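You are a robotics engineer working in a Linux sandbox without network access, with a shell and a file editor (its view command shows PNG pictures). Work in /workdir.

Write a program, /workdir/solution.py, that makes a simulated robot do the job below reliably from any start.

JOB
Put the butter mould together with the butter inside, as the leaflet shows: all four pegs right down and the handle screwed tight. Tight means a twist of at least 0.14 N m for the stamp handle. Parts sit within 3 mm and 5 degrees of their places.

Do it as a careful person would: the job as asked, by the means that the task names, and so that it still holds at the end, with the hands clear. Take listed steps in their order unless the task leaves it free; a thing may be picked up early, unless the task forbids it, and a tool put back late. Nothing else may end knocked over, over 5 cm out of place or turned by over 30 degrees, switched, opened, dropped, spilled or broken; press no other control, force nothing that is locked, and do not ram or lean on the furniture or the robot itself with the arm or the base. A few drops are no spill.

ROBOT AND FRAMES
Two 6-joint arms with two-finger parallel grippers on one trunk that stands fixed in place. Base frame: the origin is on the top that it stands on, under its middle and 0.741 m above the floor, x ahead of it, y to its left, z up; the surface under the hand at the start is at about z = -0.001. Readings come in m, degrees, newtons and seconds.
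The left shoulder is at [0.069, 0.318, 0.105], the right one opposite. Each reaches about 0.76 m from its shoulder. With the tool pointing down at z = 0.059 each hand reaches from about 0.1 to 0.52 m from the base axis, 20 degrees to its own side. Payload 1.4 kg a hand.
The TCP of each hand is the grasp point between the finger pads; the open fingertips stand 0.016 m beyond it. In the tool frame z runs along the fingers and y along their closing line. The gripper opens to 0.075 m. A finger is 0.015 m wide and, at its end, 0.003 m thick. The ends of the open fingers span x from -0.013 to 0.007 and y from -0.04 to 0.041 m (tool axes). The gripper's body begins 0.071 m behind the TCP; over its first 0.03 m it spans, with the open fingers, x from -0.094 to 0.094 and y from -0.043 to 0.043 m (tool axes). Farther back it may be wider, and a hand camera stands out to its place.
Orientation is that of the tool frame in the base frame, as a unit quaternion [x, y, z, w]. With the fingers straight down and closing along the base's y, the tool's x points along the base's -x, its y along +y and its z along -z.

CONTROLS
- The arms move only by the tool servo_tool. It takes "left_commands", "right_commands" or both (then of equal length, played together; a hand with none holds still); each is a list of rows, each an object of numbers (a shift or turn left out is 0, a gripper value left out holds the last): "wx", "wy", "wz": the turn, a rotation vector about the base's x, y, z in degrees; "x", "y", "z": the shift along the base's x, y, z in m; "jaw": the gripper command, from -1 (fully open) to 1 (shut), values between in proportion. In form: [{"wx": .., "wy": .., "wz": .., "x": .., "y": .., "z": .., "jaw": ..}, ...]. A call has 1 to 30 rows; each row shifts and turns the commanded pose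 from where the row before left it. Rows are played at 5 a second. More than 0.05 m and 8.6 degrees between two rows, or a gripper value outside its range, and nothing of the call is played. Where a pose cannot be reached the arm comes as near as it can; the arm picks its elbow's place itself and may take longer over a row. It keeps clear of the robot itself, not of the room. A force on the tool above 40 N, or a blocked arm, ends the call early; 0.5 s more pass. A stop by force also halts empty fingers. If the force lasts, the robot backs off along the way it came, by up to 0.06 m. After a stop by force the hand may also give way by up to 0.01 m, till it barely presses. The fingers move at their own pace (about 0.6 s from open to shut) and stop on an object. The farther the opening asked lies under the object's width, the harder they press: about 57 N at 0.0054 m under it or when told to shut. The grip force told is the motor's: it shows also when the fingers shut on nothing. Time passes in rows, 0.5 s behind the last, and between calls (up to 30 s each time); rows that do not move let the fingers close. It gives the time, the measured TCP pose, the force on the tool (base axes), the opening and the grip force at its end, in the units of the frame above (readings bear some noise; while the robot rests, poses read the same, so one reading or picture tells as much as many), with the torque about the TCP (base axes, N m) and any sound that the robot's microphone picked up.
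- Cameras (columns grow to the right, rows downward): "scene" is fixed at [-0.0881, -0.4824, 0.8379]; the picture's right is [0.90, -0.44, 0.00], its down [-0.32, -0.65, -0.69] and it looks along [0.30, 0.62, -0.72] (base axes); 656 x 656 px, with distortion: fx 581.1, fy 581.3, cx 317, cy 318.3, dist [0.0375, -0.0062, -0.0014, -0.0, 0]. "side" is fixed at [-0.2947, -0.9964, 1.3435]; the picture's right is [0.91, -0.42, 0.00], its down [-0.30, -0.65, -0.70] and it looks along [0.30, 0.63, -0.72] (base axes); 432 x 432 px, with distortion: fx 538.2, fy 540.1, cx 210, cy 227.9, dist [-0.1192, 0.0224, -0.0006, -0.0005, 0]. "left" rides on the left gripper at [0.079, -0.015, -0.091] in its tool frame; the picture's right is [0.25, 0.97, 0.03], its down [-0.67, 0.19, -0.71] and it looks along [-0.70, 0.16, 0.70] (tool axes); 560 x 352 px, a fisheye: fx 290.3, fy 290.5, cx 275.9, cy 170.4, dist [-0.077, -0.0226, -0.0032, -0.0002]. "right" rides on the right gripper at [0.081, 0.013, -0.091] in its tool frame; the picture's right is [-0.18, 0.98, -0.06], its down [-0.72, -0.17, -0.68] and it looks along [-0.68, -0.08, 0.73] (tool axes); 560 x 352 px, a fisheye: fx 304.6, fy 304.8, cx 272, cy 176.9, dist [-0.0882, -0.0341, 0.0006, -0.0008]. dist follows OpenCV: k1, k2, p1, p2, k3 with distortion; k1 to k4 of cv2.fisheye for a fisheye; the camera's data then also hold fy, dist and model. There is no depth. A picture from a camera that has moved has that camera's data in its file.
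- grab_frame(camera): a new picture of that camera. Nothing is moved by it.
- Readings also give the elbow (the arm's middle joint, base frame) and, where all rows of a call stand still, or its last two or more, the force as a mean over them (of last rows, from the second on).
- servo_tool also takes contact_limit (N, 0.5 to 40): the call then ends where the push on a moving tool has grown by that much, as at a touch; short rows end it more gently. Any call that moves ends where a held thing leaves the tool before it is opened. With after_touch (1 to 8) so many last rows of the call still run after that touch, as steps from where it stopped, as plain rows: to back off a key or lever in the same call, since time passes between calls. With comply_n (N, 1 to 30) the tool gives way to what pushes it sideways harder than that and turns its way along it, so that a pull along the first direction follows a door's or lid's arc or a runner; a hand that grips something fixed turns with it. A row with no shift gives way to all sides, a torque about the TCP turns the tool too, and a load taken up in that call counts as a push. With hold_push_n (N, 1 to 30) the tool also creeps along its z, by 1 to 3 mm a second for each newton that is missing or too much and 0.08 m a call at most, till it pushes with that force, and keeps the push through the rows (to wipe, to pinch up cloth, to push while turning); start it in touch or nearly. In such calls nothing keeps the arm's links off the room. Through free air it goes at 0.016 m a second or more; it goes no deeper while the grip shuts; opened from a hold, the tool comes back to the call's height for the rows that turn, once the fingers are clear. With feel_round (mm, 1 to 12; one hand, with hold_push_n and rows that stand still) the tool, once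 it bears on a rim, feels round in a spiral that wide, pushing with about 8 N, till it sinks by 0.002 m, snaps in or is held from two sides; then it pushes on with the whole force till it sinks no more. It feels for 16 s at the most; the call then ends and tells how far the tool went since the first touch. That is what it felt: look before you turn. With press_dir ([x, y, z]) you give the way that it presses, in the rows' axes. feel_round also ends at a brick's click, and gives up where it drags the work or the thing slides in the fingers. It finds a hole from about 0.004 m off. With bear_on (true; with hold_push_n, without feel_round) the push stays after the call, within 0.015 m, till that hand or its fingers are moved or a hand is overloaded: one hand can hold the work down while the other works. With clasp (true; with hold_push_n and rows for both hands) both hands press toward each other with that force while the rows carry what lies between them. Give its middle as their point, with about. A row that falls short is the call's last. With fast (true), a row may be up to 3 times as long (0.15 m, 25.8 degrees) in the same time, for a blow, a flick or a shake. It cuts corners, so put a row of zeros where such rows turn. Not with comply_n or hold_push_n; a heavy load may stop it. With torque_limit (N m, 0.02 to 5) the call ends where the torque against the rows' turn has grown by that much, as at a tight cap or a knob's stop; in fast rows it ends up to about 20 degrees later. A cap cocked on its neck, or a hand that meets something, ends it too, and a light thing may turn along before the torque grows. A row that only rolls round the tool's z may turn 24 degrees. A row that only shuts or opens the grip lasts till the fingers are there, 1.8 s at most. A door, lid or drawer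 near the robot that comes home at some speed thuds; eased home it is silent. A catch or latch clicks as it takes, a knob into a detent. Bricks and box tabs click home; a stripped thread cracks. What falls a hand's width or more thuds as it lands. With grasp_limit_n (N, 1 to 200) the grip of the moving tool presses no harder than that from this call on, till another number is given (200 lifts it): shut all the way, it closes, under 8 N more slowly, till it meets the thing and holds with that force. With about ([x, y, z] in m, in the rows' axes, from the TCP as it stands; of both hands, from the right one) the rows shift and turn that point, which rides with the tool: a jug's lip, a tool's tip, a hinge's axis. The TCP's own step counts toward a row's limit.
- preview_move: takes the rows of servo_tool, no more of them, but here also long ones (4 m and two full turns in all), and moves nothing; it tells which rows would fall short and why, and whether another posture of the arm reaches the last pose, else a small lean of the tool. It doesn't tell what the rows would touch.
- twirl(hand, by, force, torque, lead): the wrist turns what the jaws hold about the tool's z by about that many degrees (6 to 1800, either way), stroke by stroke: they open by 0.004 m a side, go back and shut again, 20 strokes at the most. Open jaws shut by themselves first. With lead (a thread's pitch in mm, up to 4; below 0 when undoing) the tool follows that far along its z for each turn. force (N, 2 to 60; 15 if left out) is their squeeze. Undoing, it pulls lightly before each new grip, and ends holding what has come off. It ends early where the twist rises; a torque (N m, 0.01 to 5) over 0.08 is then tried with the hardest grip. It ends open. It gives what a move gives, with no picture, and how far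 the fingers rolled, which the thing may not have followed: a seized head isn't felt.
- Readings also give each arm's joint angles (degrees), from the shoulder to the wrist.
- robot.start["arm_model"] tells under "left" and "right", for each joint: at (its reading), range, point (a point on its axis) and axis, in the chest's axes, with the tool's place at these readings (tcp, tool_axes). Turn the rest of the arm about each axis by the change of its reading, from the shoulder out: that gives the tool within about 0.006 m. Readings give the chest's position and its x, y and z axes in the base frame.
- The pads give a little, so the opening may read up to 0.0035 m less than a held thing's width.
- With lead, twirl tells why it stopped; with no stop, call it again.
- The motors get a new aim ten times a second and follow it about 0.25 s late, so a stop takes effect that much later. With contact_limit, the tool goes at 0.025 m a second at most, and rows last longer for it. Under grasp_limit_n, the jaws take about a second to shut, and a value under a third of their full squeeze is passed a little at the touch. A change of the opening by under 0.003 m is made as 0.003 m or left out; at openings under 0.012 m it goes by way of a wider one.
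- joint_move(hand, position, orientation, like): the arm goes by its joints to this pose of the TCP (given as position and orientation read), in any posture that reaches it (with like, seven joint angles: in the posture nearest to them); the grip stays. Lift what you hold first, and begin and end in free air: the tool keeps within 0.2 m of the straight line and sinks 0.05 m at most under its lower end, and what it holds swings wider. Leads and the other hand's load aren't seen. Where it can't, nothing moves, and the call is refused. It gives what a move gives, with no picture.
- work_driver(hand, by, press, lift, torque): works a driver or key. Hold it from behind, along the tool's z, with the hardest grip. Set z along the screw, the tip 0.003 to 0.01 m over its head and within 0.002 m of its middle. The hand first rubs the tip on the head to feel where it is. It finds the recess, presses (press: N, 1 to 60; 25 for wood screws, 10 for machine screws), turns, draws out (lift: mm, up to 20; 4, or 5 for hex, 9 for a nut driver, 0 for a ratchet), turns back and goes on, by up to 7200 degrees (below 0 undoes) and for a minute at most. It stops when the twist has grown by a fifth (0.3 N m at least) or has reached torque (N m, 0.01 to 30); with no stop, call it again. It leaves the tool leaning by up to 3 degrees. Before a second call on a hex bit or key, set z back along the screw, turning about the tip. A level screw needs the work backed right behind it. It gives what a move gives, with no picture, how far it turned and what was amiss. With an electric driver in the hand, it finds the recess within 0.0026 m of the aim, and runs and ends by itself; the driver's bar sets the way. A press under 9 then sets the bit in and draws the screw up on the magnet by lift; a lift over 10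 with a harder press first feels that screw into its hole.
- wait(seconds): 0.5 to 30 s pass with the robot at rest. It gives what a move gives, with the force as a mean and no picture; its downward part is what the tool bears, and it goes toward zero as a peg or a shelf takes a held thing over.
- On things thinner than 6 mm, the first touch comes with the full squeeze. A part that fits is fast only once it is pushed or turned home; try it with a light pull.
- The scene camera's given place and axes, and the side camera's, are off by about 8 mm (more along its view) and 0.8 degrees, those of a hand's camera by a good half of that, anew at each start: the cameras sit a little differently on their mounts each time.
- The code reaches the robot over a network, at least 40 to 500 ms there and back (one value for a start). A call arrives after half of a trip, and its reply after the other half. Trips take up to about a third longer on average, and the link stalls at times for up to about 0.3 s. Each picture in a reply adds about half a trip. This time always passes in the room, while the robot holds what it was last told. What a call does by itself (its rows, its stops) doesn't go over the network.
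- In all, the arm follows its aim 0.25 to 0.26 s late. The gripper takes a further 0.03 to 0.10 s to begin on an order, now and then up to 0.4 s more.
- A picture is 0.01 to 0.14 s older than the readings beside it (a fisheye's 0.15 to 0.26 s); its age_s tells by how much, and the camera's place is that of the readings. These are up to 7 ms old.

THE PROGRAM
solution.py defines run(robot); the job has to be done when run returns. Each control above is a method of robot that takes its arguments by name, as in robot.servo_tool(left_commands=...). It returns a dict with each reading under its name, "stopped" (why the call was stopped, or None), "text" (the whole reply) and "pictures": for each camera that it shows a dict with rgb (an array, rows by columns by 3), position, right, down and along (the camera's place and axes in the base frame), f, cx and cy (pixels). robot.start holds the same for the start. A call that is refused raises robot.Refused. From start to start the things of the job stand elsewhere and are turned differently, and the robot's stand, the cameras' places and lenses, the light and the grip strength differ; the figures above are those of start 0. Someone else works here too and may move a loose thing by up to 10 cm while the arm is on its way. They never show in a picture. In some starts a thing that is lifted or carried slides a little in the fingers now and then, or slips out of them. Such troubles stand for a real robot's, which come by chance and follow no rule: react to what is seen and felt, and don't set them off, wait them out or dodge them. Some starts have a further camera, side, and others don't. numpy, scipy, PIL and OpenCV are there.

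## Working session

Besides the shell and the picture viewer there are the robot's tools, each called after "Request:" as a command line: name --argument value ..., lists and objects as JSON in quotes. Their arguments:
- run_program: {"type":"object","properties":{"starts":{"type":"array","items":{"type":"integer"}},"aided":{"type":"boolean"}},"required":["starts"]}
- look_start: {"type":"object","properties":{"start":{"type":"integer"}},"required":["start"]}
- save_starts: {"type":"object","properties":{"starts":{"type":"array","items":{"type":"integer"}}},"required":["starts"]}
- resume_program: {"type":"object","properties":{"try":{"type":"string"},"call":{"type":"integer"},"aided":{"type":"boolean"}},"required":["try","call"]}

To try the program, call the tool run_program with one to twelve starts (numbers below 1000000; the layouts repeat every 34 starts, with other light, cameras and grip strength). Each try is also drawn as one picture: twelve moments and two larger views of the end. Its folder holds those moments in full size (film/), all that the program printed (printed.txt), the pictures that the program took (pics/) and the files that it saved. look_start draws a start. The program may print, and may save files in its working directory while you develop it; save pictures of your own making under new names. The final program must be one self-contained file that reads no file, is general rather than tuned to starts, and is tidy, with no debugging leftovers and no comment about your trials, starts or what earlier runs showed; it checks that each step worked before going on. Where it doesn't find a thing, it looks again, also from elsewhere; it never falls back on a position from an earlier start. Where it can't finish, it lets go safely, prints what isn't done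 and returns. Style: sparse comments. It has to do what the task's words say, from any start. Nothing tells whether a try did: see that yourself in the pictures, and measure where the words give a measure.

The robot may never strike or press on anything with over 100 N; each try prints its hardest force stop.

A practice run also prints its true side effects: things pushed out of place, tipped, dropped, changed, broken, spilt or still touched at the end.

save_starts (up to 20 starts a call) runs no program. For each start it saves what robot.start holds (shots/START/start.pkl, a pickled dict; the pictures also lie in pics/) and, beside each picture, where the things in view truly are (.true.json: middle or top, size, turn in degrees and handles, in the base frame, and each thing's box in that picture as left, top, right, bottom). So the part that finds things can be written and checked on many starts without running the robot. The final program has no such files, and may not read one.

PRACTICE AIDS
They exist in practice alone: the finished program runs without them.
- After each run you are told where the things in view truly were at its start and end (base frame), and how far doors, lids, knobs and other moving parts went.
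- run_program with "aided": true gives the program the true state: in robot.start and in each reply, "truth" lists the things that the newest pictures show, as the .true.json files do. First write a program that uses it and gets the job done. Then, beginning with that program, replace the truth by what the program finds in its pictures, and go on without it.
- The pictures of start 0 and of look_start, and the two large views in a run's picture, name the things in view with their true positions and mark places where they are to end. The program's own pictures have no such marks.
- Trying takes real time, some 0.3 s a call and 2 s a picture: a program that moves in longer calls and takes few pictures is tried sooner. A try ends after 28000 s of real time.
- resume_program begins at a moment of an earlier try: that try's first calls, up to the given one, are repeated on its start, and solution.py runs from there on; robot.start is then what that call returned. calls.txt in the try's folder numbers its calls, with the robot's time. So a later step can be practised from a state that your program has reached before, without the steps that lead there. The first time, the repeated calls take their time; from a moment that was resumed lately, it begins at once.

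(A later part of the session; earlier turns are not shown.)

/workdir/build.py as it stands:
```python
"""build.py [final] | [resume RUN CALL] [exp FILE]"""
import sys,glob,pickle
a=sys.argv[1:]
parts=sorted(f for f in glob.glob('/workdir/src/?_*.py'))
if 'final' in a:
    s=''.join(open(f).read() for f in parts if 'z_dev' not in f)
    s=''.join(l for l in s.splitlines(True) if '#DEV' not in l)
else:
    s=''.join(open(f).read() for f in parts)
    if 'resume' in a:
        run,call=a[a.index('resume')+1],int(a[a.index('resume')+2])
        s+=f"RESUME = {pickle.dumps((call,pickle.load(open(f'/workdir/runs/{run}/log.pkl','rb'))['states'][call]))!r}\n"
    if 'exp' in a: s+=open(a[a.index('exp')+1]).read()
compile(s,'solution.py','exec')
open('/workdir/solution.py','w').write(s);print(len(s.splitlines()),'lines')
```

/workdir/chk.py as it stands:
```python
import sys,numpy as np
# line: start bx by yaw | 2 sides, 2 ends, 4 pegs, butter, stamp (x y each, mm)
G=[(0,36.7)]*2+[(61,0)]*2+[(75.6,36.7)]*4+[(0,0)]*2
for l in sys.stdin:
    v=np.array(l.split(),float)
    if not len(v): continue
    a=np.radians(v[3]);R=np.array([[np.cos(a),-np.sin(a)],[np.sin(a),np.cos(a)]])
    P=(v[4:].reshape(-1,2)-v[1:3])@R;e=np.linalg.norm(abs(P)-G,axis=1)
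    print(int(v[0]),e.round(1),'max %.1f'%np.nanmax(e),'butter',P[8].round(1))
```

Request:
run_program --starts '[1032,1033,1034,1035,1036,1037,1038,1039,1040,1041,1042,1043]' --aided false

```text
start 1032: the program ran to its end; ended at 1320 s after 603 calls; force stops 0; side effects: none; picture: runs/042_start1032/film.png
truly, at the start (base frame, m): mould board middle [0.343, 0.218, 0.013], turned -37.0 degrees; long side middle [0.514, 0.454, 0.04], turned 51.0 degrees; long side middle [0.554, 0.421, 0.04], turned -130.0 degrees; end piece middle [0.433, 0.52, 0.04], turned 51.0 degrees; end piece middle [0.473, 0.487, 0.04], turned 51.0 degrees; peg middle [0.19, 0.176, 0.038], turned -167.0 degrees; peg middle [0.148, 0.158, 0.038], turned 14.0 degrees; peg middle [0.105, 0.14, 0.038], turned -54.0 degrees; peg middle [0.063, 0.122, 0.038], turned 170.0 degrees; butter block middle [0.234, -0.1, 0.028], turned -158.0 degrees; butter stamp middle [0.486, 0.07, 0.014], turned -103.0 degrees; stamp handle middle [0.563, 0.283, 0.014], turned -130.0 degrees; butter tile middle [0.246, -0.047, 0.002], turned -81.0 degrees; leaflet middle [0.582, -0.124, 0.131], turned -130.0 degrees; slotted holder middle [0.494, 0.471, 0.009], turned -129.0 degrees
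truly, at the end (base frame, m): mould board middle [0.343, 0.218, 0.013], turned -37.0 degrees; long side middle [0.365, 0.247, 0.05], turned -37.0 degrees; long side middle [0.321, 0.189, 0.05], turned 143.0 degrees; end piece middle [0.393, 0.181, 0.05], turned 53.0 degrees; end piece middle [0.294, 0.255, 0.05], turned 53.0 degrees; peg middle [0.425, 0.201, 0.066], turned -49.0 degrees; peg middle [0.261, 0.235, 0.066], turned 69.0 degrees; peg middle [0.382, 0.143, 0.066], turned 158.0 degrees; peg middle [0.304, 0.293, 0.066], turned -161.0 degrees; butter block middle [0.344, 0.216, 0.05], turned 144.0 degrees; butter stamp middle [0.344, 0.218, 0.088], turned -37.0 degrees; stamp handle middle [0.344, 0.218, 0.114], turned 68.0 degrees; slotted holder middle [0.494, 0.471, 0.009], turned -129.0 degrees
The mould is together and the handle is tight.

start 1033: the program ran to its end; ended at 1516 s after 712 calls; force stops 0; side effects: none; picture: runs/042_start1033/film.png
truly, at the start (base frame, m): mould board middle [0.285, 0.331, 0.007], turned 128.0 degrees; long side middle [0.585, 0.464, 0.034], turned 15.0 degrees; long side middle [0.599, 0.414, 0.034], turned 15.0 degrees; end piece middle [0.557, 0.565, 0.034], turned 16.0 degrees; end piece middle [0.571, 0.514, 0.034], turned 15.0 degrees; peg middle [0.256, 0.112, 0.032], turned 39.0 degrees; peg middle [0.223, 0.08, 0.032], turned 155.0 degrees; peg middle [0.19, 0.048, 0.032], turned 134.0 degrees; peg middle [0.157, 0.016, 0.032], turned -123.0 degrees; butter block middle [0.323, -0.092, 0.022], turned 121.0 degrees; butter stamp middle [0.412, 0.097, 0.008], turned -1.0 degrees; stamp handle middle [0.487, 0.199, 0.007], turned -95.0 degrees; butter tile middle [0.303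, -0.049, -0.004], turned -122.0 degrees; leaflet middle [0.654, -0.011, 0.124], turned -137.0 degrees; peg holder middle [0.206, 0.064, 0.01], turned -136.0 degrees; slotted holder middle [0.578, 0.489, 0.003], turned -165.0 degrees
truly, at the end (base frame, m): mould board middle [0.284, 0.331, 0.007], turned 128.0 degrees; long side middle [0.255, 0.309, 0.044], turned -52.0 degrees; long side middle [0.313, 0.353, 0.044], turned -52.0 degrees; end piece middle [0.246, 0.38, 0.044], turned 38.0 degrees; end piece middle [0.322, 0.282, 0.044], turned 38.0 degrees; peg middle [0.267, 0.414, 0.06], turned -28.0 degrees; peg middle [0.36, 0.294, 0.06], turned -97.0 degrees; peg middle [0.302, 0.249, 0.06], turned -84.0 degrees; peg middle [0.209, 0.369, 0.06], turned -128.0 degrees; butter block middle [0.283, 0.331, 0.044], turned 129.0 degrees; butter stamp middle [0.284, 0.331, 0.082], turned 128.0 degrees; stamp handle middle [0.284, 0.331, 0.107], turned -126.0 degrees
The mould is together and the handle is tight.

start 1034: the program ran to its end; ended at 1518 s after 699 calls; force stops 0; side effects: none; picture: runs/042_start1034/film.png
truly, at the start (base frame, m): mould board middle [0.328, -0.213, 0.007], turned -83.0 degrees; long side middle [0.221, 0.097, 0.034], turned 130.0 degrees; long side middle [0.261, 0.13, 0.034], turned 130.0 degrees; end piece middle [0.141, 0.031, 0.034], turned 130.0 degrees; end piece middle [0.181, 0.064, 0.034], turned 130.0 degrees; peg middle [0.173, -0.405, 0.032], turned 78.0 degrees; peg middle [0.171, -0.451, 0.032], turned 124.0 degrees; peg middle [0.169, -0.497, 0.032], turned -84.0 degrees; peg middle [0.167, -0.543, 0.032], turned 44.0 degrees; butter block middle [0.525, -0.51, 0.019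], turned 14.0 degrees; butter stamp middle [0.511, -0.354, 0.008], turned -95.0 degrees; stamp handle middle [0.404, 0.038, 0.008], turned -155.0 degrees; lid middle [0.662, 0.274, 0.118], turned -92.0 degrees; butter tile middle [0.445, -0.524, -0.004], turned -87.0 degrees; stoneware jar middle [0.662, 0.274, 0.053], turned -92.0 degrees; slotted holder middle [0.201, 0.081, 0.003], turned -50.0 degrees
truly, at the end (base frame, m): mould board middle [0.328, -0.213, 0.007], turned -83.0 degrees; long side middle [0.364, -0.209, 0.044], turned 97.0 degrees; long side middle [0.292, -0.218, 0.044], turned 97.0 degrees; end piece middle [0.321, -0.152, 0.044], turned 7.0 degrees; end piece middle [0.336, -0.275, 0.044], turned 7.0 degrees; peg middle [0.283, -0.143, 0.06], turned -34.0 degrees; peg middle [0.302, -0.294, 0.06], turned 167.0 degrees; peg middle [0.355, -0.134, 0.06], turned -163.0 degrees; peg middle [0.374, -0.285, 0.06], turned 113.0 degrees; butter block middle [0.328, -0.214, 0.044], turned 97.0 degrees; butter stamp middle [0.328, -0.213, 0.082], turned 98.0 degrees; stamp handle middle [0.328, -0.213, 0.108], turned 143.0 degrees; peg holder middle [0.17, -0.474, 0.01], turned -93.0 degrees; butter tile middle [0.445, -0.524, -0.004], turned -87.0 degrees
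The mould is together and the handle is tight.

start 1035: the program ran to its end; ended at 2121 s after 901 calls; force stops 0; side effects: none; picture: runs/042_start1035/film.png
truly, at the start (base frame, m): mould board middle [0.397, 0.208, 0.014], turned -105.0 degrees; long side middle [0.622, 0.407, 0.041], turned 27.0 degrees; long side middle [0.645, 0.361, 0.041], turned 27.0 degrees; end piece middle [0.575, 0.5, 0.041], turned 27.0 degrees; end piece middle [0.598, 0.453, 0.041], turned 27.0 degrees; peg middle [0.164, 0.181, 0.039], turned -26.0 degrees; peg middle [0.135, 0.145, 0.039], turned 50.0 degrees; peg middle [0.107, 0.109, 0.039], turned 20.0 degrees; peg middle [0.078, 0.073, 0.039], turned -130.0 degrees; butter block middle [0.42, -0.067, 0.021], turned -112.0 degrees; butter stamp middle [0.278, -0.093, 0.023], turned 153.0 degrees; stamp handle middle [0.516, 0.103, 0.014], turned 143.0 degrees; butter tile middle [0.273, -0.071, 0.003], turned -109.0 degrees; leaflet middle [0.627, -0.108, 0.131], turned -128.0 degrees; slotted holder middle [0.61, 0.43, 0.01], turned -153.0 degrees; peg holder middle [0.121, 0.127, 0.017], turned -128.0 degrees
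truly, at the end (base frame, m): mould board middle [0.397, 0.209, 0.014], turned -106.0 degrees; long side middle [0.432, 0.199, 0.051], turned -105.0 degrees; long side middle [0.362, 0.218, 0.051], turned -105.0 degrees; end piece middle [0.38, 0.149, 0.051], turned -15.0 degrees; end piece middle [0.414, 0.268, 0.051], turned -16.0 degrees; peg middle [0.381, 0.291, 0.067], turned -1.0 degrees; peg middle [0.452, 0.272, 0.067], turned -16.0 degrees; peg middle [0.411, 0.126, 0.067], turned 163.0 degrees; peg middle [0.342, 0.145, 0.067], turned 13.0 degrees; butter block middle [0.397, 0.21, 0.051], turned -105.0 degrees; butter stamp middle [0.396, 0.209, 0.089], turned -106.0 degrees; stamp handle middle [0.396, 0.209, 0.114], turned 43.0 degrees
The mould is together and the handle is tight.

start 1036: the program ran to its end; ended at 1391 s after 642 calls; force stops 0; side effects: none; picture: runs/042_start1036/film.png
truly, at the start (base frame, m): mould board middle [0.294, 0.145, 0.01], turned -89.0 degrees; long side middle [0.283, 0.395, 0.037], turned 97.0 degrees; long side middle [0.334, 0.403, 0.037], turned 98.0 degrees; end piece middle [0.18, 0.38, 0.037], turned 98.0 degrees; end piece middle [0.231, 0.388, 0.037], turned 98.0 degrees; peg middle [0.189, -0.11, 0.035], turned -30.0 degrees; peg middle [0.197, -0.155, 0.035], turned -180.0 degrees; peg middle [0.205, -0.2, 0.035], turned 97.0 degrees; peg middle [0.213, -0.245, 0.035], turned -148.0 degrees; butter block middle [0.142, 0.02, 0.017], turned -66.0 degrees; butter stamp middle [0.452, 0.058, 0.011], turned 110.0 degrees; stamp handle middle [0.466, 0.185, 0.01], turned -69.0 degrees; butter tile middle [0.418, -0.152, -0.001], turned -66.0 degrees; slotted holder middle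 [0.257, 0.392, 0.006], turned -82.0 degrees; peg holder middle [0.201, -0.177, 0.013], turned -80.0 degrees; leaflet middle [0.651, 0.107, 0.127], turned -81.0 degrees
truly, at the end (base frame, m): mould board middle [0.294, 0.145, 0.01], turned -89.0 degrees; long side middle [0.258, 0.144, 0.047], turned 90.0 degrees; long side middle [0.331, 0.144, 0.047], turned 90.0 degrees; end piece middle [0.294, 0.206, 0.047], turned 0.0 degrees; end piece middle [0.294, 0.082, 0.047], turned -180.0 degrees; peg middle [0.33, 0.22, 0.063], turned 45.0 degrees; peg middle [0.258, 0.22, 0.063], turned 50.0 degrees; peg middle [0.331, 0.068, 0.063], turned 44.0 degrees; peg middle [0.259, 0.067, 0.063], turned -136.0 degrees; butter block middle [0.294, 0.144, 0.047], turned -89.0 degrees; butter stamp middle [0.293, 0.145, 0.085], turned 91.0 degrees; stamp handle middle [0.293, 0.145, 0.11], turned -161.0 degrees; slotted holder middle [0.257, 0.392, 0.006], turned -82.0 degrees; peg holder middle [0.201, -0.178, 0.013], turned -80.0 degrees; butter tile middle [0.418, -0.152, -0.001], turned -66.0 degrees
The mould is together and the handle is tight.

start 1037: the program ran to its end; ended at 1820 s after 758 calls; force stops 0; side effects: none; picture: runs/042_start1037/film.png
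truly, at the start (base frame, m): mould board middle [0.32, 0.201, 0.014], turned -168.0 degrees; long side middle [0.658, 0.18, 0.041], turned 24.0 degrees; long side middle [0.679, 0.133, 0.041], turned 24.0 degrees; end piece middle [0.615, 0.275, 0.041], turned 24.0 degrees; end piece middle [0.636, 0.228, 0.041], turned 24.0 degrees; peg middle [0.251, -0.027, 0.039], turned -48.0 degrees; peg middle [0.218, -0.059, 0.039], turned -169.0 degrees; peg middle [0.185, -0.091, 0.039], turned -89.0 degrees; peg middle [0.152, -0.123, 0.039], turned 68.0 degrees; butter block middle [0.107, 0.139, 0.021], turned 14.0 degrees; butter stamp middle [0.33, -0.092, 0.023], turned 44.0 degrees; stamp handle middle [0.483, 0.077, 0.015], turned 36.0 degrees; peg holder middle [0.202, -0.075, 0.017], turned -136.0 degrees; butter tile middle [0.391, -0.062, 0.003], turned -151.0 degrees; leaflet middle [0.554, -0.174, 0.132], turned -134.0 degrees; slotted holder middle [0.647, 0.204, 0.01], turned -156.0 degrees
truly, at the end (base frame, m): mould board middle [0.32, 0.201, 0.014], turned -168.0 degrees; long side middle [0.327, 0.165, 0.051], turned 11.0 degrees; long side middle [0.313, 0.237, 0.051], turned 11.0 degrees; end piece middle [0.381, 0.213, 0.051], turned -79.0 degrees; end piece middle [0.259, 0.188, 0.051], turned -79.0 degrees; peg middle [0.387, 0.252, 0.067], turned 100.0 degrees; peg middle [0.402, 0.18, 0.067], turned 175.0 degrees; peg middle [0.252, 0.15, 0.067], turned -63.0 degrees; peg middle [0.238, 0.221, 0.067], turned 65.0 degrees; butter block middle [0.319, 0.202, 0.051], turned -168.0 degrees; butter stamp middle [0.319, 0.201, 0.089], turned 11.0 degrees; stamp handle middle [0.319, 0.201, 0.115], turned 57.0 degrees
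The mould is together and the handle is tight.

start 1038: the program ran to its end; ended at 1405 s after 671 calls; force stops 0; side effects: none; picture: runs/042_start1038/film.png
truly, at the start (base frame, m): mould board middle [0.283, 0.199, 0.014], turned -86.0 degrees; long side middle [0.239, 0.506, 0.041], turned 111.0 degrees; long side middle [0.287, 0.524, 0.041], turned 111.0 degrees; end piece middle [0.142, 0.468, 0.041], turned 111.0 degrees; end piece middle [0.19, 0.487, 0.041], turned 111.0 degrees; peg middle [0.119, 0.009, 0.039], turned 140.0 degrees; peg middle [0.143, -0.03, 0.039], turned 37.0 degrees; peg middle [0.167, -0.07, 0.039], turned -156.0 degrees; peg middle [0.19, -0.109, 0.039], turned 85.0 degrees; butter block middle [0.405, -0.003, 0.029], turned 164.0 degrees; butter stamp middle [0.432, 0.279, 0.015], turned -177.0 degrees; stamp handle middle [0.444, 0.375, 0.015], turned 20.0 degrees; leaflet middle [0.658, 0.26, 0.131], turned -85.0 degrees; butter tile middle [0.427, -0.038, 0.003], turned -22.0 degrees; slotted holder middle [0.214, 0.496, 0.01], turned -69.0 degrees; peg holder middle [0.155, -0.05, 0.017], turned -59.0 degrees
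truly, at the end (base frame, m): mould board middle [0.283, 0.199, 0.014], turned -86.0 degrees; long side middle [0.246, 0.198, 0.051], turned -87.0 degrees; long side middle [0.319, 0.201, 0.051], turned -87.0 degrees; end piece middle [0.287, 0.138, 0.051], turned 3.0 degrees; end piece middle [0.28, 0.261, 0.051], turned 3.0 degrees; peg middle [0.315, 0.277, 0.067], turned 113.0 degrees; peg middle [0.323, 0.125, 0.067], turned 138.0 degrees; peg middle [0.251, 0.122, 0.067], turned 17.0 degrees; peg middle [0.242, 0.274, 0.067], turned -32.0 degrees; butter block middle [0.283, 0.198, 0.051], turned 93.0 degrees; butter stamp middle [0.282, 0.2, 0.089], turned 94.0 degrees; stamp handle middle [0.282, 0.2, 0.114], turned 82.0 degrees; slotted holder middle [0.215, 0.496, 0.01], turned -69.0 degrees
The mould is together and the handle is tight.

start 1039: the program ran to its end; ended at 1411 s after 614 calls; force stops 0; side effects: none; picture: runs/042_start1039/film.png
truly, at the start (base frame, m): mould board middle [0.279, 0.264, 0.013], turned 86.0 degrees; long side middle [0.301, 0.595, 0.04], turned 96.0 degrees; long side middle [0.352, 0.601, 0.04], turned 96.0 degrees; end piece middle [0.197, 0.583, 0.04], turned 96.0 degrees; end piece middle [0.249, 0.589, 0.04], turned 96.0 degrees; peg middle [0.275, 0.041, 0.038], turned -126.0 degrees; peg middle [0.278, -0.005, 0.038], turned -9.0 degrees; peg middle [0.281, -0.05, 0.038], turned -152.0 degrees; peg middle [0.284, -0.096, 0.038], turned -123.0 degrees; butter block middle [0.053, 0.111, 0.02], turned 148.0 degrees; butter stamp middle [0.492, 0.541, 0.014], turned -171.0 degrees; stamp handle middle [0.541, 0.292, 0.014], turned -61.0 degrees; butter tile middle [0.416,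 0.041, 0.002], turned -83.0 degrees; leaflet middle [0.694, 0.229, 0.131], turned -91.0 degrees; peg holder middle [0.28, -0.027, 0.016], turned -86.0 degrees; slotted holder middle [0.275, 0.592, 0.009], turned -84.0 degrees
truly, at the end (base frame, m): mould board middle [0.279, 0.264, 0.013], turned 86.0 degrees; long side middle [0.243, 0.266, 0.05], turned -94.0 degrees; long side middle [0.316, 0.261, 0.05], turned -94.0 degrees; end piece middle [0.275, 0.201, 0.05], turned -4.0 degrees; end piece middle [0.284, 0.325, 0.05], turned -4.0 degrees; peg middle [0.238, 0.19, 0.066], turned 41.0 degrees; peg middle [0.31, 0.185, 0.066], turned 71.0 degrees; peg middle [0.249, 0.341, 0.066], turned -99.0 degrees; peg middle [0.32, 0.337, 0.066], turned -163.0 degrees; butter block middle [0.279, 0.263, 0.05], turned 85.0 degrees; butter stamp middle [0.28, 0.264, 0.088], turned -93.0 degrees; stamp handle middle [0.28, 0.264, 0.114], turned -136.0 degrees; slotted holder middle [0.275, 0.592, 0.009], turned -84.0 degrees; apple cider bottle middle [0.323, -0.742, 0.073], turned -91.0 degrees; cherry cider bottle middle [0.251, -0.841, 0.073], turned -91.0 degrees
The mould is together and the handle is tight.

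start 1040: the program ran to its end; ended at 1775 s after 705 calls; force stops 0; side effects: none; picture: runs/042_start1040/film.png
truly, at the start (base frame, m): mould board middle [0.191, 0.178, 0.013], turned -95.0 degrees; long side middle [0.422, 0.423, 0.04], turned -86.0 degrees; long side middle [0.474, 0.426, 0.04], turned 93.0 degrees; end piece middle [0.318, 0.416, 0.04], turned 93.0 degrees; end piece middle [0.37, 0.419, 0.04], turned 93.0 degrees; peg middle [0.208, -0.092, 0.038], turned -164.0 degrees; peg middle [0.19, -0.135, 0.038], turned 23.0 degrees; peg middle [0.172, -0.177, 0.038], turned 173.0 degrees; peg middle [0.154, -0.219, 0.038], turned -149.0 degrees; butter block middle [0.393, -0.231, 0.02], turned -167.0 degrees; butter stamp middle [0.491, 0.008, 0.014], turned 26.0 degrees; stamp handle middle [0.397, 0.149, 0.014], turned 144.0 degrees; butter tile middle [0.341, -0.124, 0.002], turned -94.0 degrees; slotted holder middle [0.396, 0.421, 0.009], turned -87.0 degrees; peg holder middle [0.181, -0.156, 0.016], turned -113.0 degrees; leaflet middle [0.695, 0.034, 0.131], turned -89.0 degrees
truly, at the end (base frame, m): mould board middle [0.191, 0.178, 0.013], turned -96.0 degrees; long side middle [0.155, 0.181, 0.05], turned -96.0 degrees; long side middle [0.228, 0.174, 0.05], turned 84.0 degrees; end piece middle [0.198, 0.239, 0.05], turned 175.0 degrees; end piece middle [0.185, 0.116, 0.05], turned 174.0 degrees; peg middle [0.235, 0.25, 0.066], turned 95.0 degrees; peg middle [0.163, 0.257, 0.066], turned 40.0 degrees; peg middle [0.148, 0.105, 0.066], turned -140.0 degrees; peg middle [0.22, 0.098, 0.066], turned -80.0 degrees; butter block middle [0.191, 0.18, 0.05], turned -94.0 degrees; butter stamp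 middle [0.191, 0.177, 0.088], turned 84.0 degrees; stamp handle middle [0.191, 0.177, 0.114], turned 162.0 degrees; slotted holder middle [0.397, 0.421, 0.009], turned -87.0 degrees; apple cider bottle middle [0.259, -0.875, 0.073], turned -94.0 degrees
The mould is together and the handle is tight.

start 1041: the program ran to its end; ended at 1562 s after 677 calls; force stops 0; side effects: none; picture: runs/042_start1041/film.png
truly, at the start (base frame, m): mould board middle [0.342, 0.204, 0.011], turned -93.0 degrees; long side middle [0.303, 0.468, 0.038], turned 80.0 degrees; long side middle [0.355, 0.459, 0.038], turned -99.0 degrees; end piece middle [0.201, 0.485, 0.038], turned 80.0 degrees; end piece middle [0.252, 0.477, 0.038], turned 80.0 degrees; peg middle [0.194, -0.05, 0.036], turned -43.0 degrees; peg middle [0.18, -0.094, 0.036], turned 94.0 degrees; peg middle [0.166, -0.137, 0.036], turned 176.0 degrees; peg middle [0.152, -0.181, 0.036], turned -163.0 degrees; butter block middle [0.135, 0.12, 0.018], turned 75.0 degrees; butter stamp middle [0.507, 0.116, 0.012], turned -123.0 degrees; stamp handle middle [0.506, 0.346, 0.012], turned -29.0 degrees; slotted holder middle [0.278, 0.472, 0.007], turned -100.0 degrees; butter tile middle [0.389, -0.084, 0.0], turned -129.0 degrees; peg holder middle [0.173, -0.115, 0.014], turned -108.0 degrees; leaflet middle [0.706, 0.087, 0.128], turned -100.0 degrees
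truly, at the end (base frame, m): mould board middle [0.342, 0.204, 0.011], turned -93.0 degrees; long side middle [0.306, 0.207, 0.048], turned -93.0 degrees; long side middle [0.378, 0.202, 0.048], turned -93.0 degrees; end piece middle [0.345, 0.266, 0.048], turned -3.0 degrees; end piece middle [0.338, 0.142, 0.048], turned -3.0 degrees; peg middle [0.374, 0.126, 0.064], turned -140.0 degrees; peg middle [0.382, 0.278, 0.064], turned 161.0 degrees; peg middle [0.31, 0.283, 0.064], turned 161.0 degrees; peg middle [0.302, 0.131, 0.064], turned 7.0 degrees; butter block middle [0.343, 0.203, 0.048], turned 87.0 degrees; butter stamp middle [0.342, 0.204, 0.086], turned 87.0 degrees; stamp handle middle [0.342, 0.204, 0.111], turned 72.0 degrees; slotted holder middle [0.278, 0.472, 0.007], turned -100.0 degrees; peg holder middle [0.173, -0.117, 0.014], turned -108.0 degrees; butter tile middle [0.389, -0.084, 0.0], turned -129.0 degrees
The mould is together and the handle is tight.

start 1042: the program ran to its end; ended at 1620 s after 660 calls; force stops 0; side effects: none; picture: runs/042_start1042/film.png
truly, at the start (base frame, m): mould board middle [0.181, 0.092, 0.013], turned 87.0 degrees; long side middle [0.341, 0.347, 0.04], turned 99.0 degrees; long side middle [0.392, 0.355, 0.04], turned 99.0 degrees; end piece middle [0.238, 0.331, 0.04], turned 99.0 degrees; end piece middle [0.29, 0.339, 0.04], turned 99.0 degrees; peg middle [0.26, -0.139, 0.038], turned 62.0 degrees; peg middle [0.232, -0.175, 0.038], turned -3.0 degrees; peg middle [0.203, -0.21, 0.038], turned -175.0 degrees; peg middle [0.174, -0.246, 0.038], turned -98.0 degrees; butter block middle [0.298, -0.347, 0.02], turned -164.0 degrees; butter stamp middle [0.399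, 0.007, 0.014], turned -65.0 degrees; stamp handle middle [0.446, 0.225, 0.014], turned -141.0 degrees; slotted holder middle [0.315, 0.343, 0.009], turned -81.0 degrees; butter tile middle [0.348, -0.213, 0.002], turned -93.0 degrees; peg holder middle [0.217, -0.192, 0.016], turned -129.0 degrees; leaflet middle [0.696, 0.06, 0.131], turned -102.0 degrees
truly, at the end (base frame, m): mould board middle [0.18, 0.092, 0.013], turned 87.0 degrees; long side middle [0.217, 0.09, 0.05], turned -93.0 degrees; long side middle [0.144, 0.094, 0.05], turned -93.0 degrees; end piece middle [0.183, 0.153, 0.05], turned -3.0 degrees; end piece middle [0.178, 0.031, 0.05], turned -3.0 degrees; peg middle [0.148, 0.169, 0.066], turned -79.0 degrees; peg middle [0.221, 0.166, 0.066], turned -25.0 degrees; peg middle [0.214, 0.015, 0.066], turned -17.0 degrees; peg middle [0.141, 0.018, 0.066], turned -2.0 degrees; butter block middle [0.18, 0.091, 0.05], turned -94.0 degrees; butter stamp middle [0.179, 0.092, 0.088], turned -92.0 degrees; stamp handle middle [0.179, 0.092, 0.114], turned 42.0 degrees; slotted holder middle [0.315, 0.343, 0.009], turned -81.0 degrees; peg holder middle [0.218, -0.193, 0.016], turned -129.0 degrees
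The mould is together and the handle is tight.

start 1043: the program ran to its end; ended at 1461 s after 640 calls; force stops 0; side effects: none; picture: runs/042_start1043/film.png
truly, at the start (base frame, m): mould board middle [0.299, 0.183, 0.006], turned -86.0 degrees; long side middle [0.268, 0.472, 0.033], turned 83.0 degrees; long side middle [0.32, 0.465, 0.033], turned 83.0 degrees; end piece middle [0.165, 0.485, 0.033], turned 83.0 degrees; end piece middle [0.217, 0.478, 0.033], turned 83.0 degrees; peg middle [0.245, -0.002, 0.031], turned -95.0 degrees; peg middle [0.235, -0.046, 0.031], turned 178.0 degrees; peg middle [0.224, -0.091, 0.031], turned 78.0 degrees; peg middle [0.214, -0.136, 0.031], turned 148.0 degrees; butter block middle [0.13, 0.068, 0.013], turned 108.0 degrees; butter stamp middle [0.454, 0.024, 0.007], turned -102.0 degrees; stamp handle middle [0.533, 0.214, 0.007], turned -45.0 degrees; butter tile middle [0.386, -0.117, -0.005], turned -110.0 degrees; slotted holder middle [0.243, 0.475, 0.002], turned -97.0 degrees; peg holder middle [0.229, -0.069, 0.009], turned -103.0 degrees; leaflet middle [0.702, 0.155, 0.124], turned -99.0 degrees
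truly, at the end (base frame, m): mould board middle [0.299, 0.183, 0.006], turned -86.0 degrees; long side middle [0.263, 0.182, 0.043], turned -86.0 degrees; long side middle [0.336, 0.185, 0.043], turned -86.0 degrees; end piece middle [0.295, 0.245, 0.043], turned 4.0 degrees; end piece middle [0.302, 0.121, 0.043], turned 3.0 degrees; peg middle [0.34, 0.109, 0.059], turned -72.0 degrees; peg middle [0.268, 0.106, 0.059], turned -134.0 degrees; peg middle [0.33, 0.261, 0.059], turned -30.0 degrees; peg middle [0.257, 0.258, 0.059], turned 136.0 degrees; butter block middle [0.298, 0.184, 0.043], turned 94.0 degrees; butter stamp middle [0.3, 0.182, 0.081], turned -86.0 degrees; stamp handle middle [0.3, 0.182, 0.107], turned -160.0 degrees; slotted holder middle [0.243, 0.475, 0.002], turned -97.0 degrees
The mould is together and the handle is tight.
```

```bash
cd /workdir && python3 chk.py <<'E'
1032 343 218 -37 365 247 321 189 393 181 294 255 425 201 261 235 382 143 304 293 344 216 344 218
1033 284 331 128 255 309 313 353 246 380 322 282 267 414 360 294 302 249 209 369 283 331 284 331
1034 328 -213 -83 364 -209 292 -218 321 -152 336 -275 283 -143 302 -294 355 -134 374 -285 328 -214 328 -213
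1035 397 209 -106 432 199 362 218 380 149 414 268 381 291 452 272 411 126 342 145 397 210 396 209
1036 294 145 -89 258 144 331 144 294 206 294 82 330 220 258 220 331 68 259 67 294 144 293 145
1037 320 201 -168 327 165 313 237 381 213 259 188 387 252 402 180 252 150 238 221 319 202 319 201
1038 283 199 -86 246 198 319 201 287 138 280 261 315 277 323 125 251 122 242 274 283 198 282 200
1039 279 264 86 243 266 316 261 275 201 284 325 238 190 310 185 249 341 320 337 279 263 280 264
1040 191 178 -96 155 181 228 174 198 239 185 116 235 250 163 257 148 105 220 98 191 180 191 177
1041 342 204 -93 306 207 378 202 345 266 338 142 374 126 382 278 310 283 302 131 343 203 342 204
1042 180 92 87 217 90 144 94 183 153 178 31 148 169 221 166 214 15 141 18 180 91 179 92
1043 299 183 -86 263 182 336 185 295 245 302 121 340 109 268 106 330 261 257 258 298 184 300 182
E
head -c 900 runs/042_start1035/calls.txt; echo; for d in runs/042*; do echo $d $(grep -ciE "thud|left the|leaves|slip|crack" $d/calls.txt) $(ls $d/pics | wc -l); done; grep -h "tighten" runs/040_start3{49,55,61}/dev.txt | cut -c1-120 | tail -22
```

```text
1032 [0.3 0.3 1.3 0.4 0.9 0.9 0.7 0.7 2.2 1. ] max 2.2 butter [ 2. -1.]
1033 [0.6 0.6 1.  1.  1.  0.5 0.4 1.1 1.  0. ] max 1.1 butter [0.6 0.8]
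1034 [0.6 0.7 0.6 1.6 0.9 1.9 0.6 1.5 1.  0. ] max 1.9 butter [ 1.  -0.1]
1035 [0.3 1.2 1.4 0.4 1.7 1.2 0.5 1.8 1.  1. ] max 1.8 butter [-1.  -0.3]
1036 [0.8 1.7 1.1 2.3 1.4 2.  2.3 1.8 1.  1. ] max 2.3 butter [ 1. -0.]
1037 [0.6 0.6 1.5 1.4 0.9 0.9 1.8 0.5 1.4 1. ] max 1.8 butter [ 0.8 -1.2]
1038 [1.6 0.8 0.3 1.7 0.7 2.2 1.2 2.3 1.  1.4] max 2.3 butter [ 1.  -0.1]
1039 [0.8 0.6 2.2 0.8 1.4 1.1 1.7 0.9 1.  1. ] max 2.2 butter [-1.  -0.1]
1040 [1.  0.5 0.7 1.4 0.8 0.6 2.2 1.1 2.  1. ] max 2.2 butter [-2.  -0.2]
1041 [1.3 0.7 1.1 1.4 0.9 0.7 1.7 0.8 1.4 0. ] max 1.7 butter [0.9 1.1]
1042 [0.4 0.7 0.2 1.2 0.8 0.6 1.4 1.7 1.  1. ] max 1.7 butter [-1.  -0.1]
1043 [1.7 0.7 1.2 1.7 1.4 1.  0.3 2.1 1.4 1.4] max 2.1 butter [-1.1 -0.9]
1 3.0 s servo_tool
2 3.1 s grab_frame
3 5.8 s servo_tool
4 5.9 s grab_frame
5 7.1 s servo_tool
6 12.7 s servo_tool
7 12.9 s grab_frame
8 14.6 s servo_tool
9 17.4 s servo_tool
10 17.6 s grab_frame
11 19.2 s servo_tool
12 22.1 s servo_tool
13 22.3 s grab_frame
14 23.7 s servo_tool
15 25.6 s servo_tool
16 25.7 s grab_frame
17 27.2 s servo_tool
18 33.2 s servo_tool
19 34.6 s servo_tool
20 35.7 s servo_tool
21 41.2 s servo_tool
22 41.4 s grab_frame
23 43.0 s servo_tool
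24 45.9 s servo_tool
25 46.1 s grab_frame
26 47.8 s servo_tool
27 50.7 s servo_tool
28 50.9 s grab_frame
29 52.2 s servo_tool
30 58.4 s servo_tool
31 59.9 s servo_tool
32 60.0 s grab_frame
33 60.4 s grab_frame
34 83.9 s servo_tool
35 84.0 s grab_frame
36 89.5 s servo_tool
37 89.6 s grab_frame
38 96.1 s servo_tool
39 96.3 s grab_frame
40 103.6 s servo_tool
41 110.3 s servo_tool
42 114.5 s servo_tool
43 114.8 s grab_frame
44 121.
runs/042_start1032 0 288
runs/042_start1033 0 320
runs/042_start1034 0 310
runs/042_start1035 0 378
runs/042_start1036 0 306
runs/042_start1037 0 336
runs/042_start1038 0 308
runs/042_start1039 0 288
runs/042_start1040 0 324
runs/042_start1041 0 310
runs/042_start1042 0 300
runs/042_start1043 0 302
[589 1503s p130 m546] tighten 0.31 [-0.3  1.   0.5 -0.  -0.1  6. ] -2.0
[590 1505s p130 m546] tighten 0.29 [0.5 0.3 0.4 0.2 0.1 6.9] -2.0
[591 1506s p130 m546] tighten 0.31 [-0.5  0.8  0.6  0.  -0.1  7.9] -2.0
[592 1508s p130 m546] tighten 0.31 [-0.3  0.8  0.6  0.1  0.   9. ] -2.0
[593 1510s p130 m546] tighten 0.24 [-0.4  0.8  0.7  0.1  0.   9.9] -2.0
[594 1511s p130 m546] tighten 0.41 [-0.4  0.9  0.7  0.1  0.  10.2] -2.5
[665 1397s p142 m559] tighten 0.11 [ 0.6 -0.1 -0.1 -0.   0.1 -0.1] -0.5
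[666 1398s p142 m559] tighten 0.18 [ 0.3 -0.  -0.2 -0.1  0.   0.1] -1.0
[667 1399s p142 m559] tighten 0.22 [ 0.2 -0.  -0.1 -0.1  0.   0.2] -1.5
[668 1400s p142 m559] tighten 0.28 [ 0.1  0.1 -0.1 -0.1  0.   0.3] -2.0
[669 1401s p142 m559] tighten 0.39 [ 0.2  0.1 -0.1 -0.1  0.   0.4] -2.5
[632 1583s p136 m968] tighten 0.13 [ 0.1 -0.   0.3 -0.   0.  -0. ] -0.5
[633 1584s p136 m968] tighten 0.23 [-0.   0.1  0.2 -0.  -0.   0.1] -1.0
[634 1586s p136 m968] tighten 0.26 [-0.2  0.2  0.1 -0.  -0.   0.6] -1.5
[635 1587s p136 m968] tighten 0.27 [ 0.6  0.3  0.9 -0.1 -0.1  1.4] -1.5
[636 1588s p136 m968] tighten 0.28 [ 0.6 -0.1  0.7  0.1  0.   2.2] -2.0
[637 1590s p136 m968] tighten 0.25 [ 0.   0.3  0.8 -0.  -0.   3.3] -2.0
[638 1591s p136 m968] tighten 0.28 [0.4 0.1 0.7 0.1 0.1 4.3] -2.0
[639 1593s p136 m968] tighten 0.3 [-0.2  0.4  0.7  0.1  0.   5.4] -2.0
[640 1594s p136 m968] tighten 0.26 [-0.1  0.1  0.9  0.   0.   6.4] -2.0
[641 1596s p136 m968] tighten 0.28 [0.1 0.3 0.8 0.2 0.2 7.2] -2.5
[642 1597s p136 m968] tighten 0.32 [0.3 0.3 1.2 0.1 0.  8.9] -2.5
```

View /workdir/runs/042_start1035/film.png

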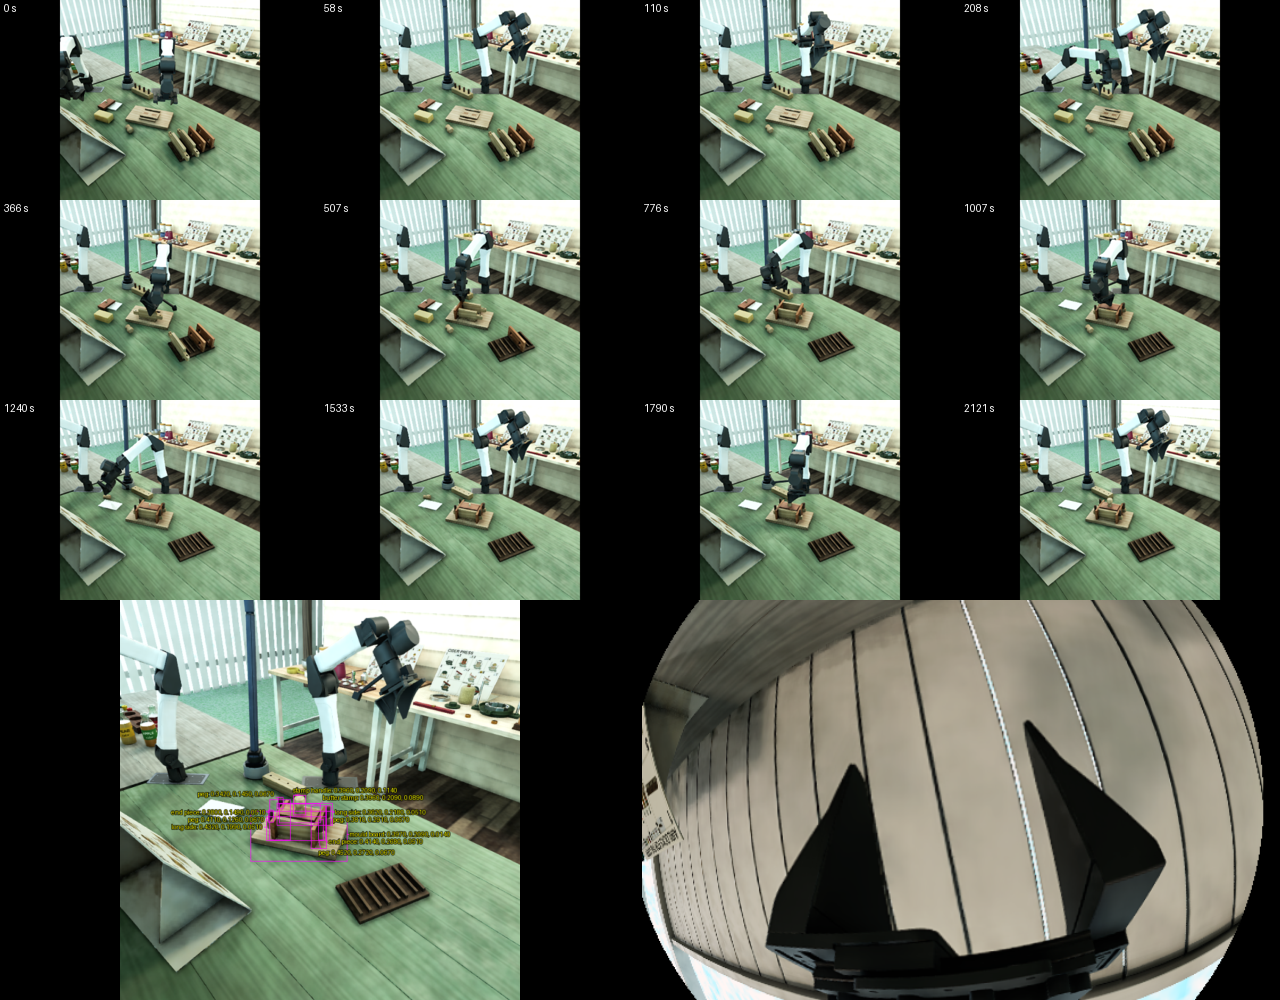

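```bash
cd /workdir && d=runs/042_start1035; awk '$4=="grab_frame"{n++; if($2>1130&&$2<1680) printf "%d:c%d@%d ",n,$1,$2}' $d/calls.txt; echo; ls $d/pics | grep -v json | sed -n '1,8p;120,124p'
```

```text
124:c525@1150 125:c529@1169 126:c531@1171 127:c548@1209 128:c550@1221 129:c554@1240 130:c556@1242 131:c572@1274 132:c574@1285 133:c579@1310 134:c581@1312 135:c598@1350 136:c601@1365 137:c605@1383 138:c607@1385 139:c624@1423 140:c628@1444 141:c632@1462 142:c634@1464 143:c651@1503 144:c654@1520 145:c658@1539 146:c660@1541 147:c677@1579 148:c679@1588 149:c684@1612 150:c686@1615 151:c698@1640 152:c700@1642 153:c703@1646 154:c709@1653 155:c715@1663 156:c717@1669 157:c721@1678 
000_left.png
000_right.png
000_scene.png
000_side.png
002_left.png
005_right.png
009_left.png
012_left.png
527_left.png
530_left.png
537_left.png
541_right.png
544_right.png
```

```bash
cd /workdir && cat > sheet.py <<'E'
import sys,glob,cv2,numpy as np,os
d,a,b,cols,w=sys.argv[1],*map(int,sys.argv[2:6])
F=sorted((f for f in glob.glob(f'runs/{d}/pics/*.png') if not os.path.basename(f).startswith('000')),key=lambda f:int(os.path.basename(f).split('_')[0]))[a-1:b]
I=[]
for k,f in enumerate(F):
    im=cv2.resize(cv2.imread(f),(w,w*352//560),interpolation=cv2.INTER_AREA);cv2.putText(im,f'{a+k} {os.path.basename(f)[:-4]}',(3,14),0,.45,(0,255,255));I.append(im)
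I+=[I[0]*0]*(-len(I)%cols)
cv2.imwrite('pics/sheet.png',np.vstack([np.hstack(I[i:i+cols]) for i in range(0,len(I),cols)]))
E
python3 sheet.py 042_start1035 124 151 5 300
```

```text
(no output)
```

View /workdir/pics/sheet.png

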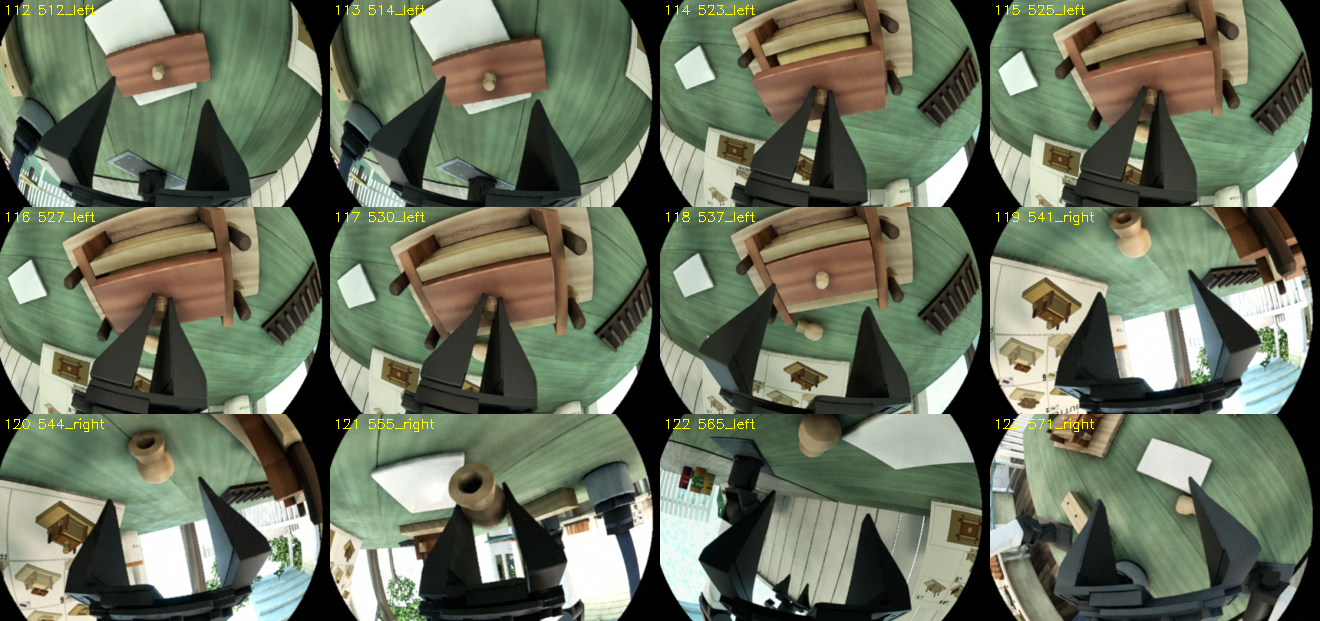

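```bash
cd /workdir && python3 sheet.py 042_start1035 112 123 4 330; sed -n '490,549p' runs/042_start1035/calls.txt | awk '{printf "%s@%d:%s ",$1,$2,substr($4,1,1)}'; python3 build.py
```

```text
490@1048:s 491@1050:s 492@1056:s 493@1056:g 494@1060:s 495@1060:g 496@1062:s 497@1065:s 498@1066:s 499@1068:s 500@1069:s 501@1071:s 502@1072:s 503@1074:s 504@1078:s 505@1084:s 506@1084:g 507@1086:s 508@1088:s 509@1089:s 510@1091:s 511@1094:s 512@1095:s 513@1101:s 514@1103:s 515@1108:s 516@1109:g 517@1114:s 518@1116:s 519@1123:s 520@1126:s 521@1126:g 522@1139:s 523@1146:s 524@1150:s 525@1150:g 526@1162:s 527@1163:s 528@1169:s 529@1169:g 530@1171:s 531@1171:g 532@1172:s 533@1175:s 534@1177:s 535@1178:s 536@1180:s 537@1181:s 538@1183:s 539@1184:s 540@1186:s 541@1187:s 542@1190:s 543@1192:s 544@1198:s 545@1199:s 546@1206:s 547@1209:s 548@1209:g 549@1221:s 2506 lines
```

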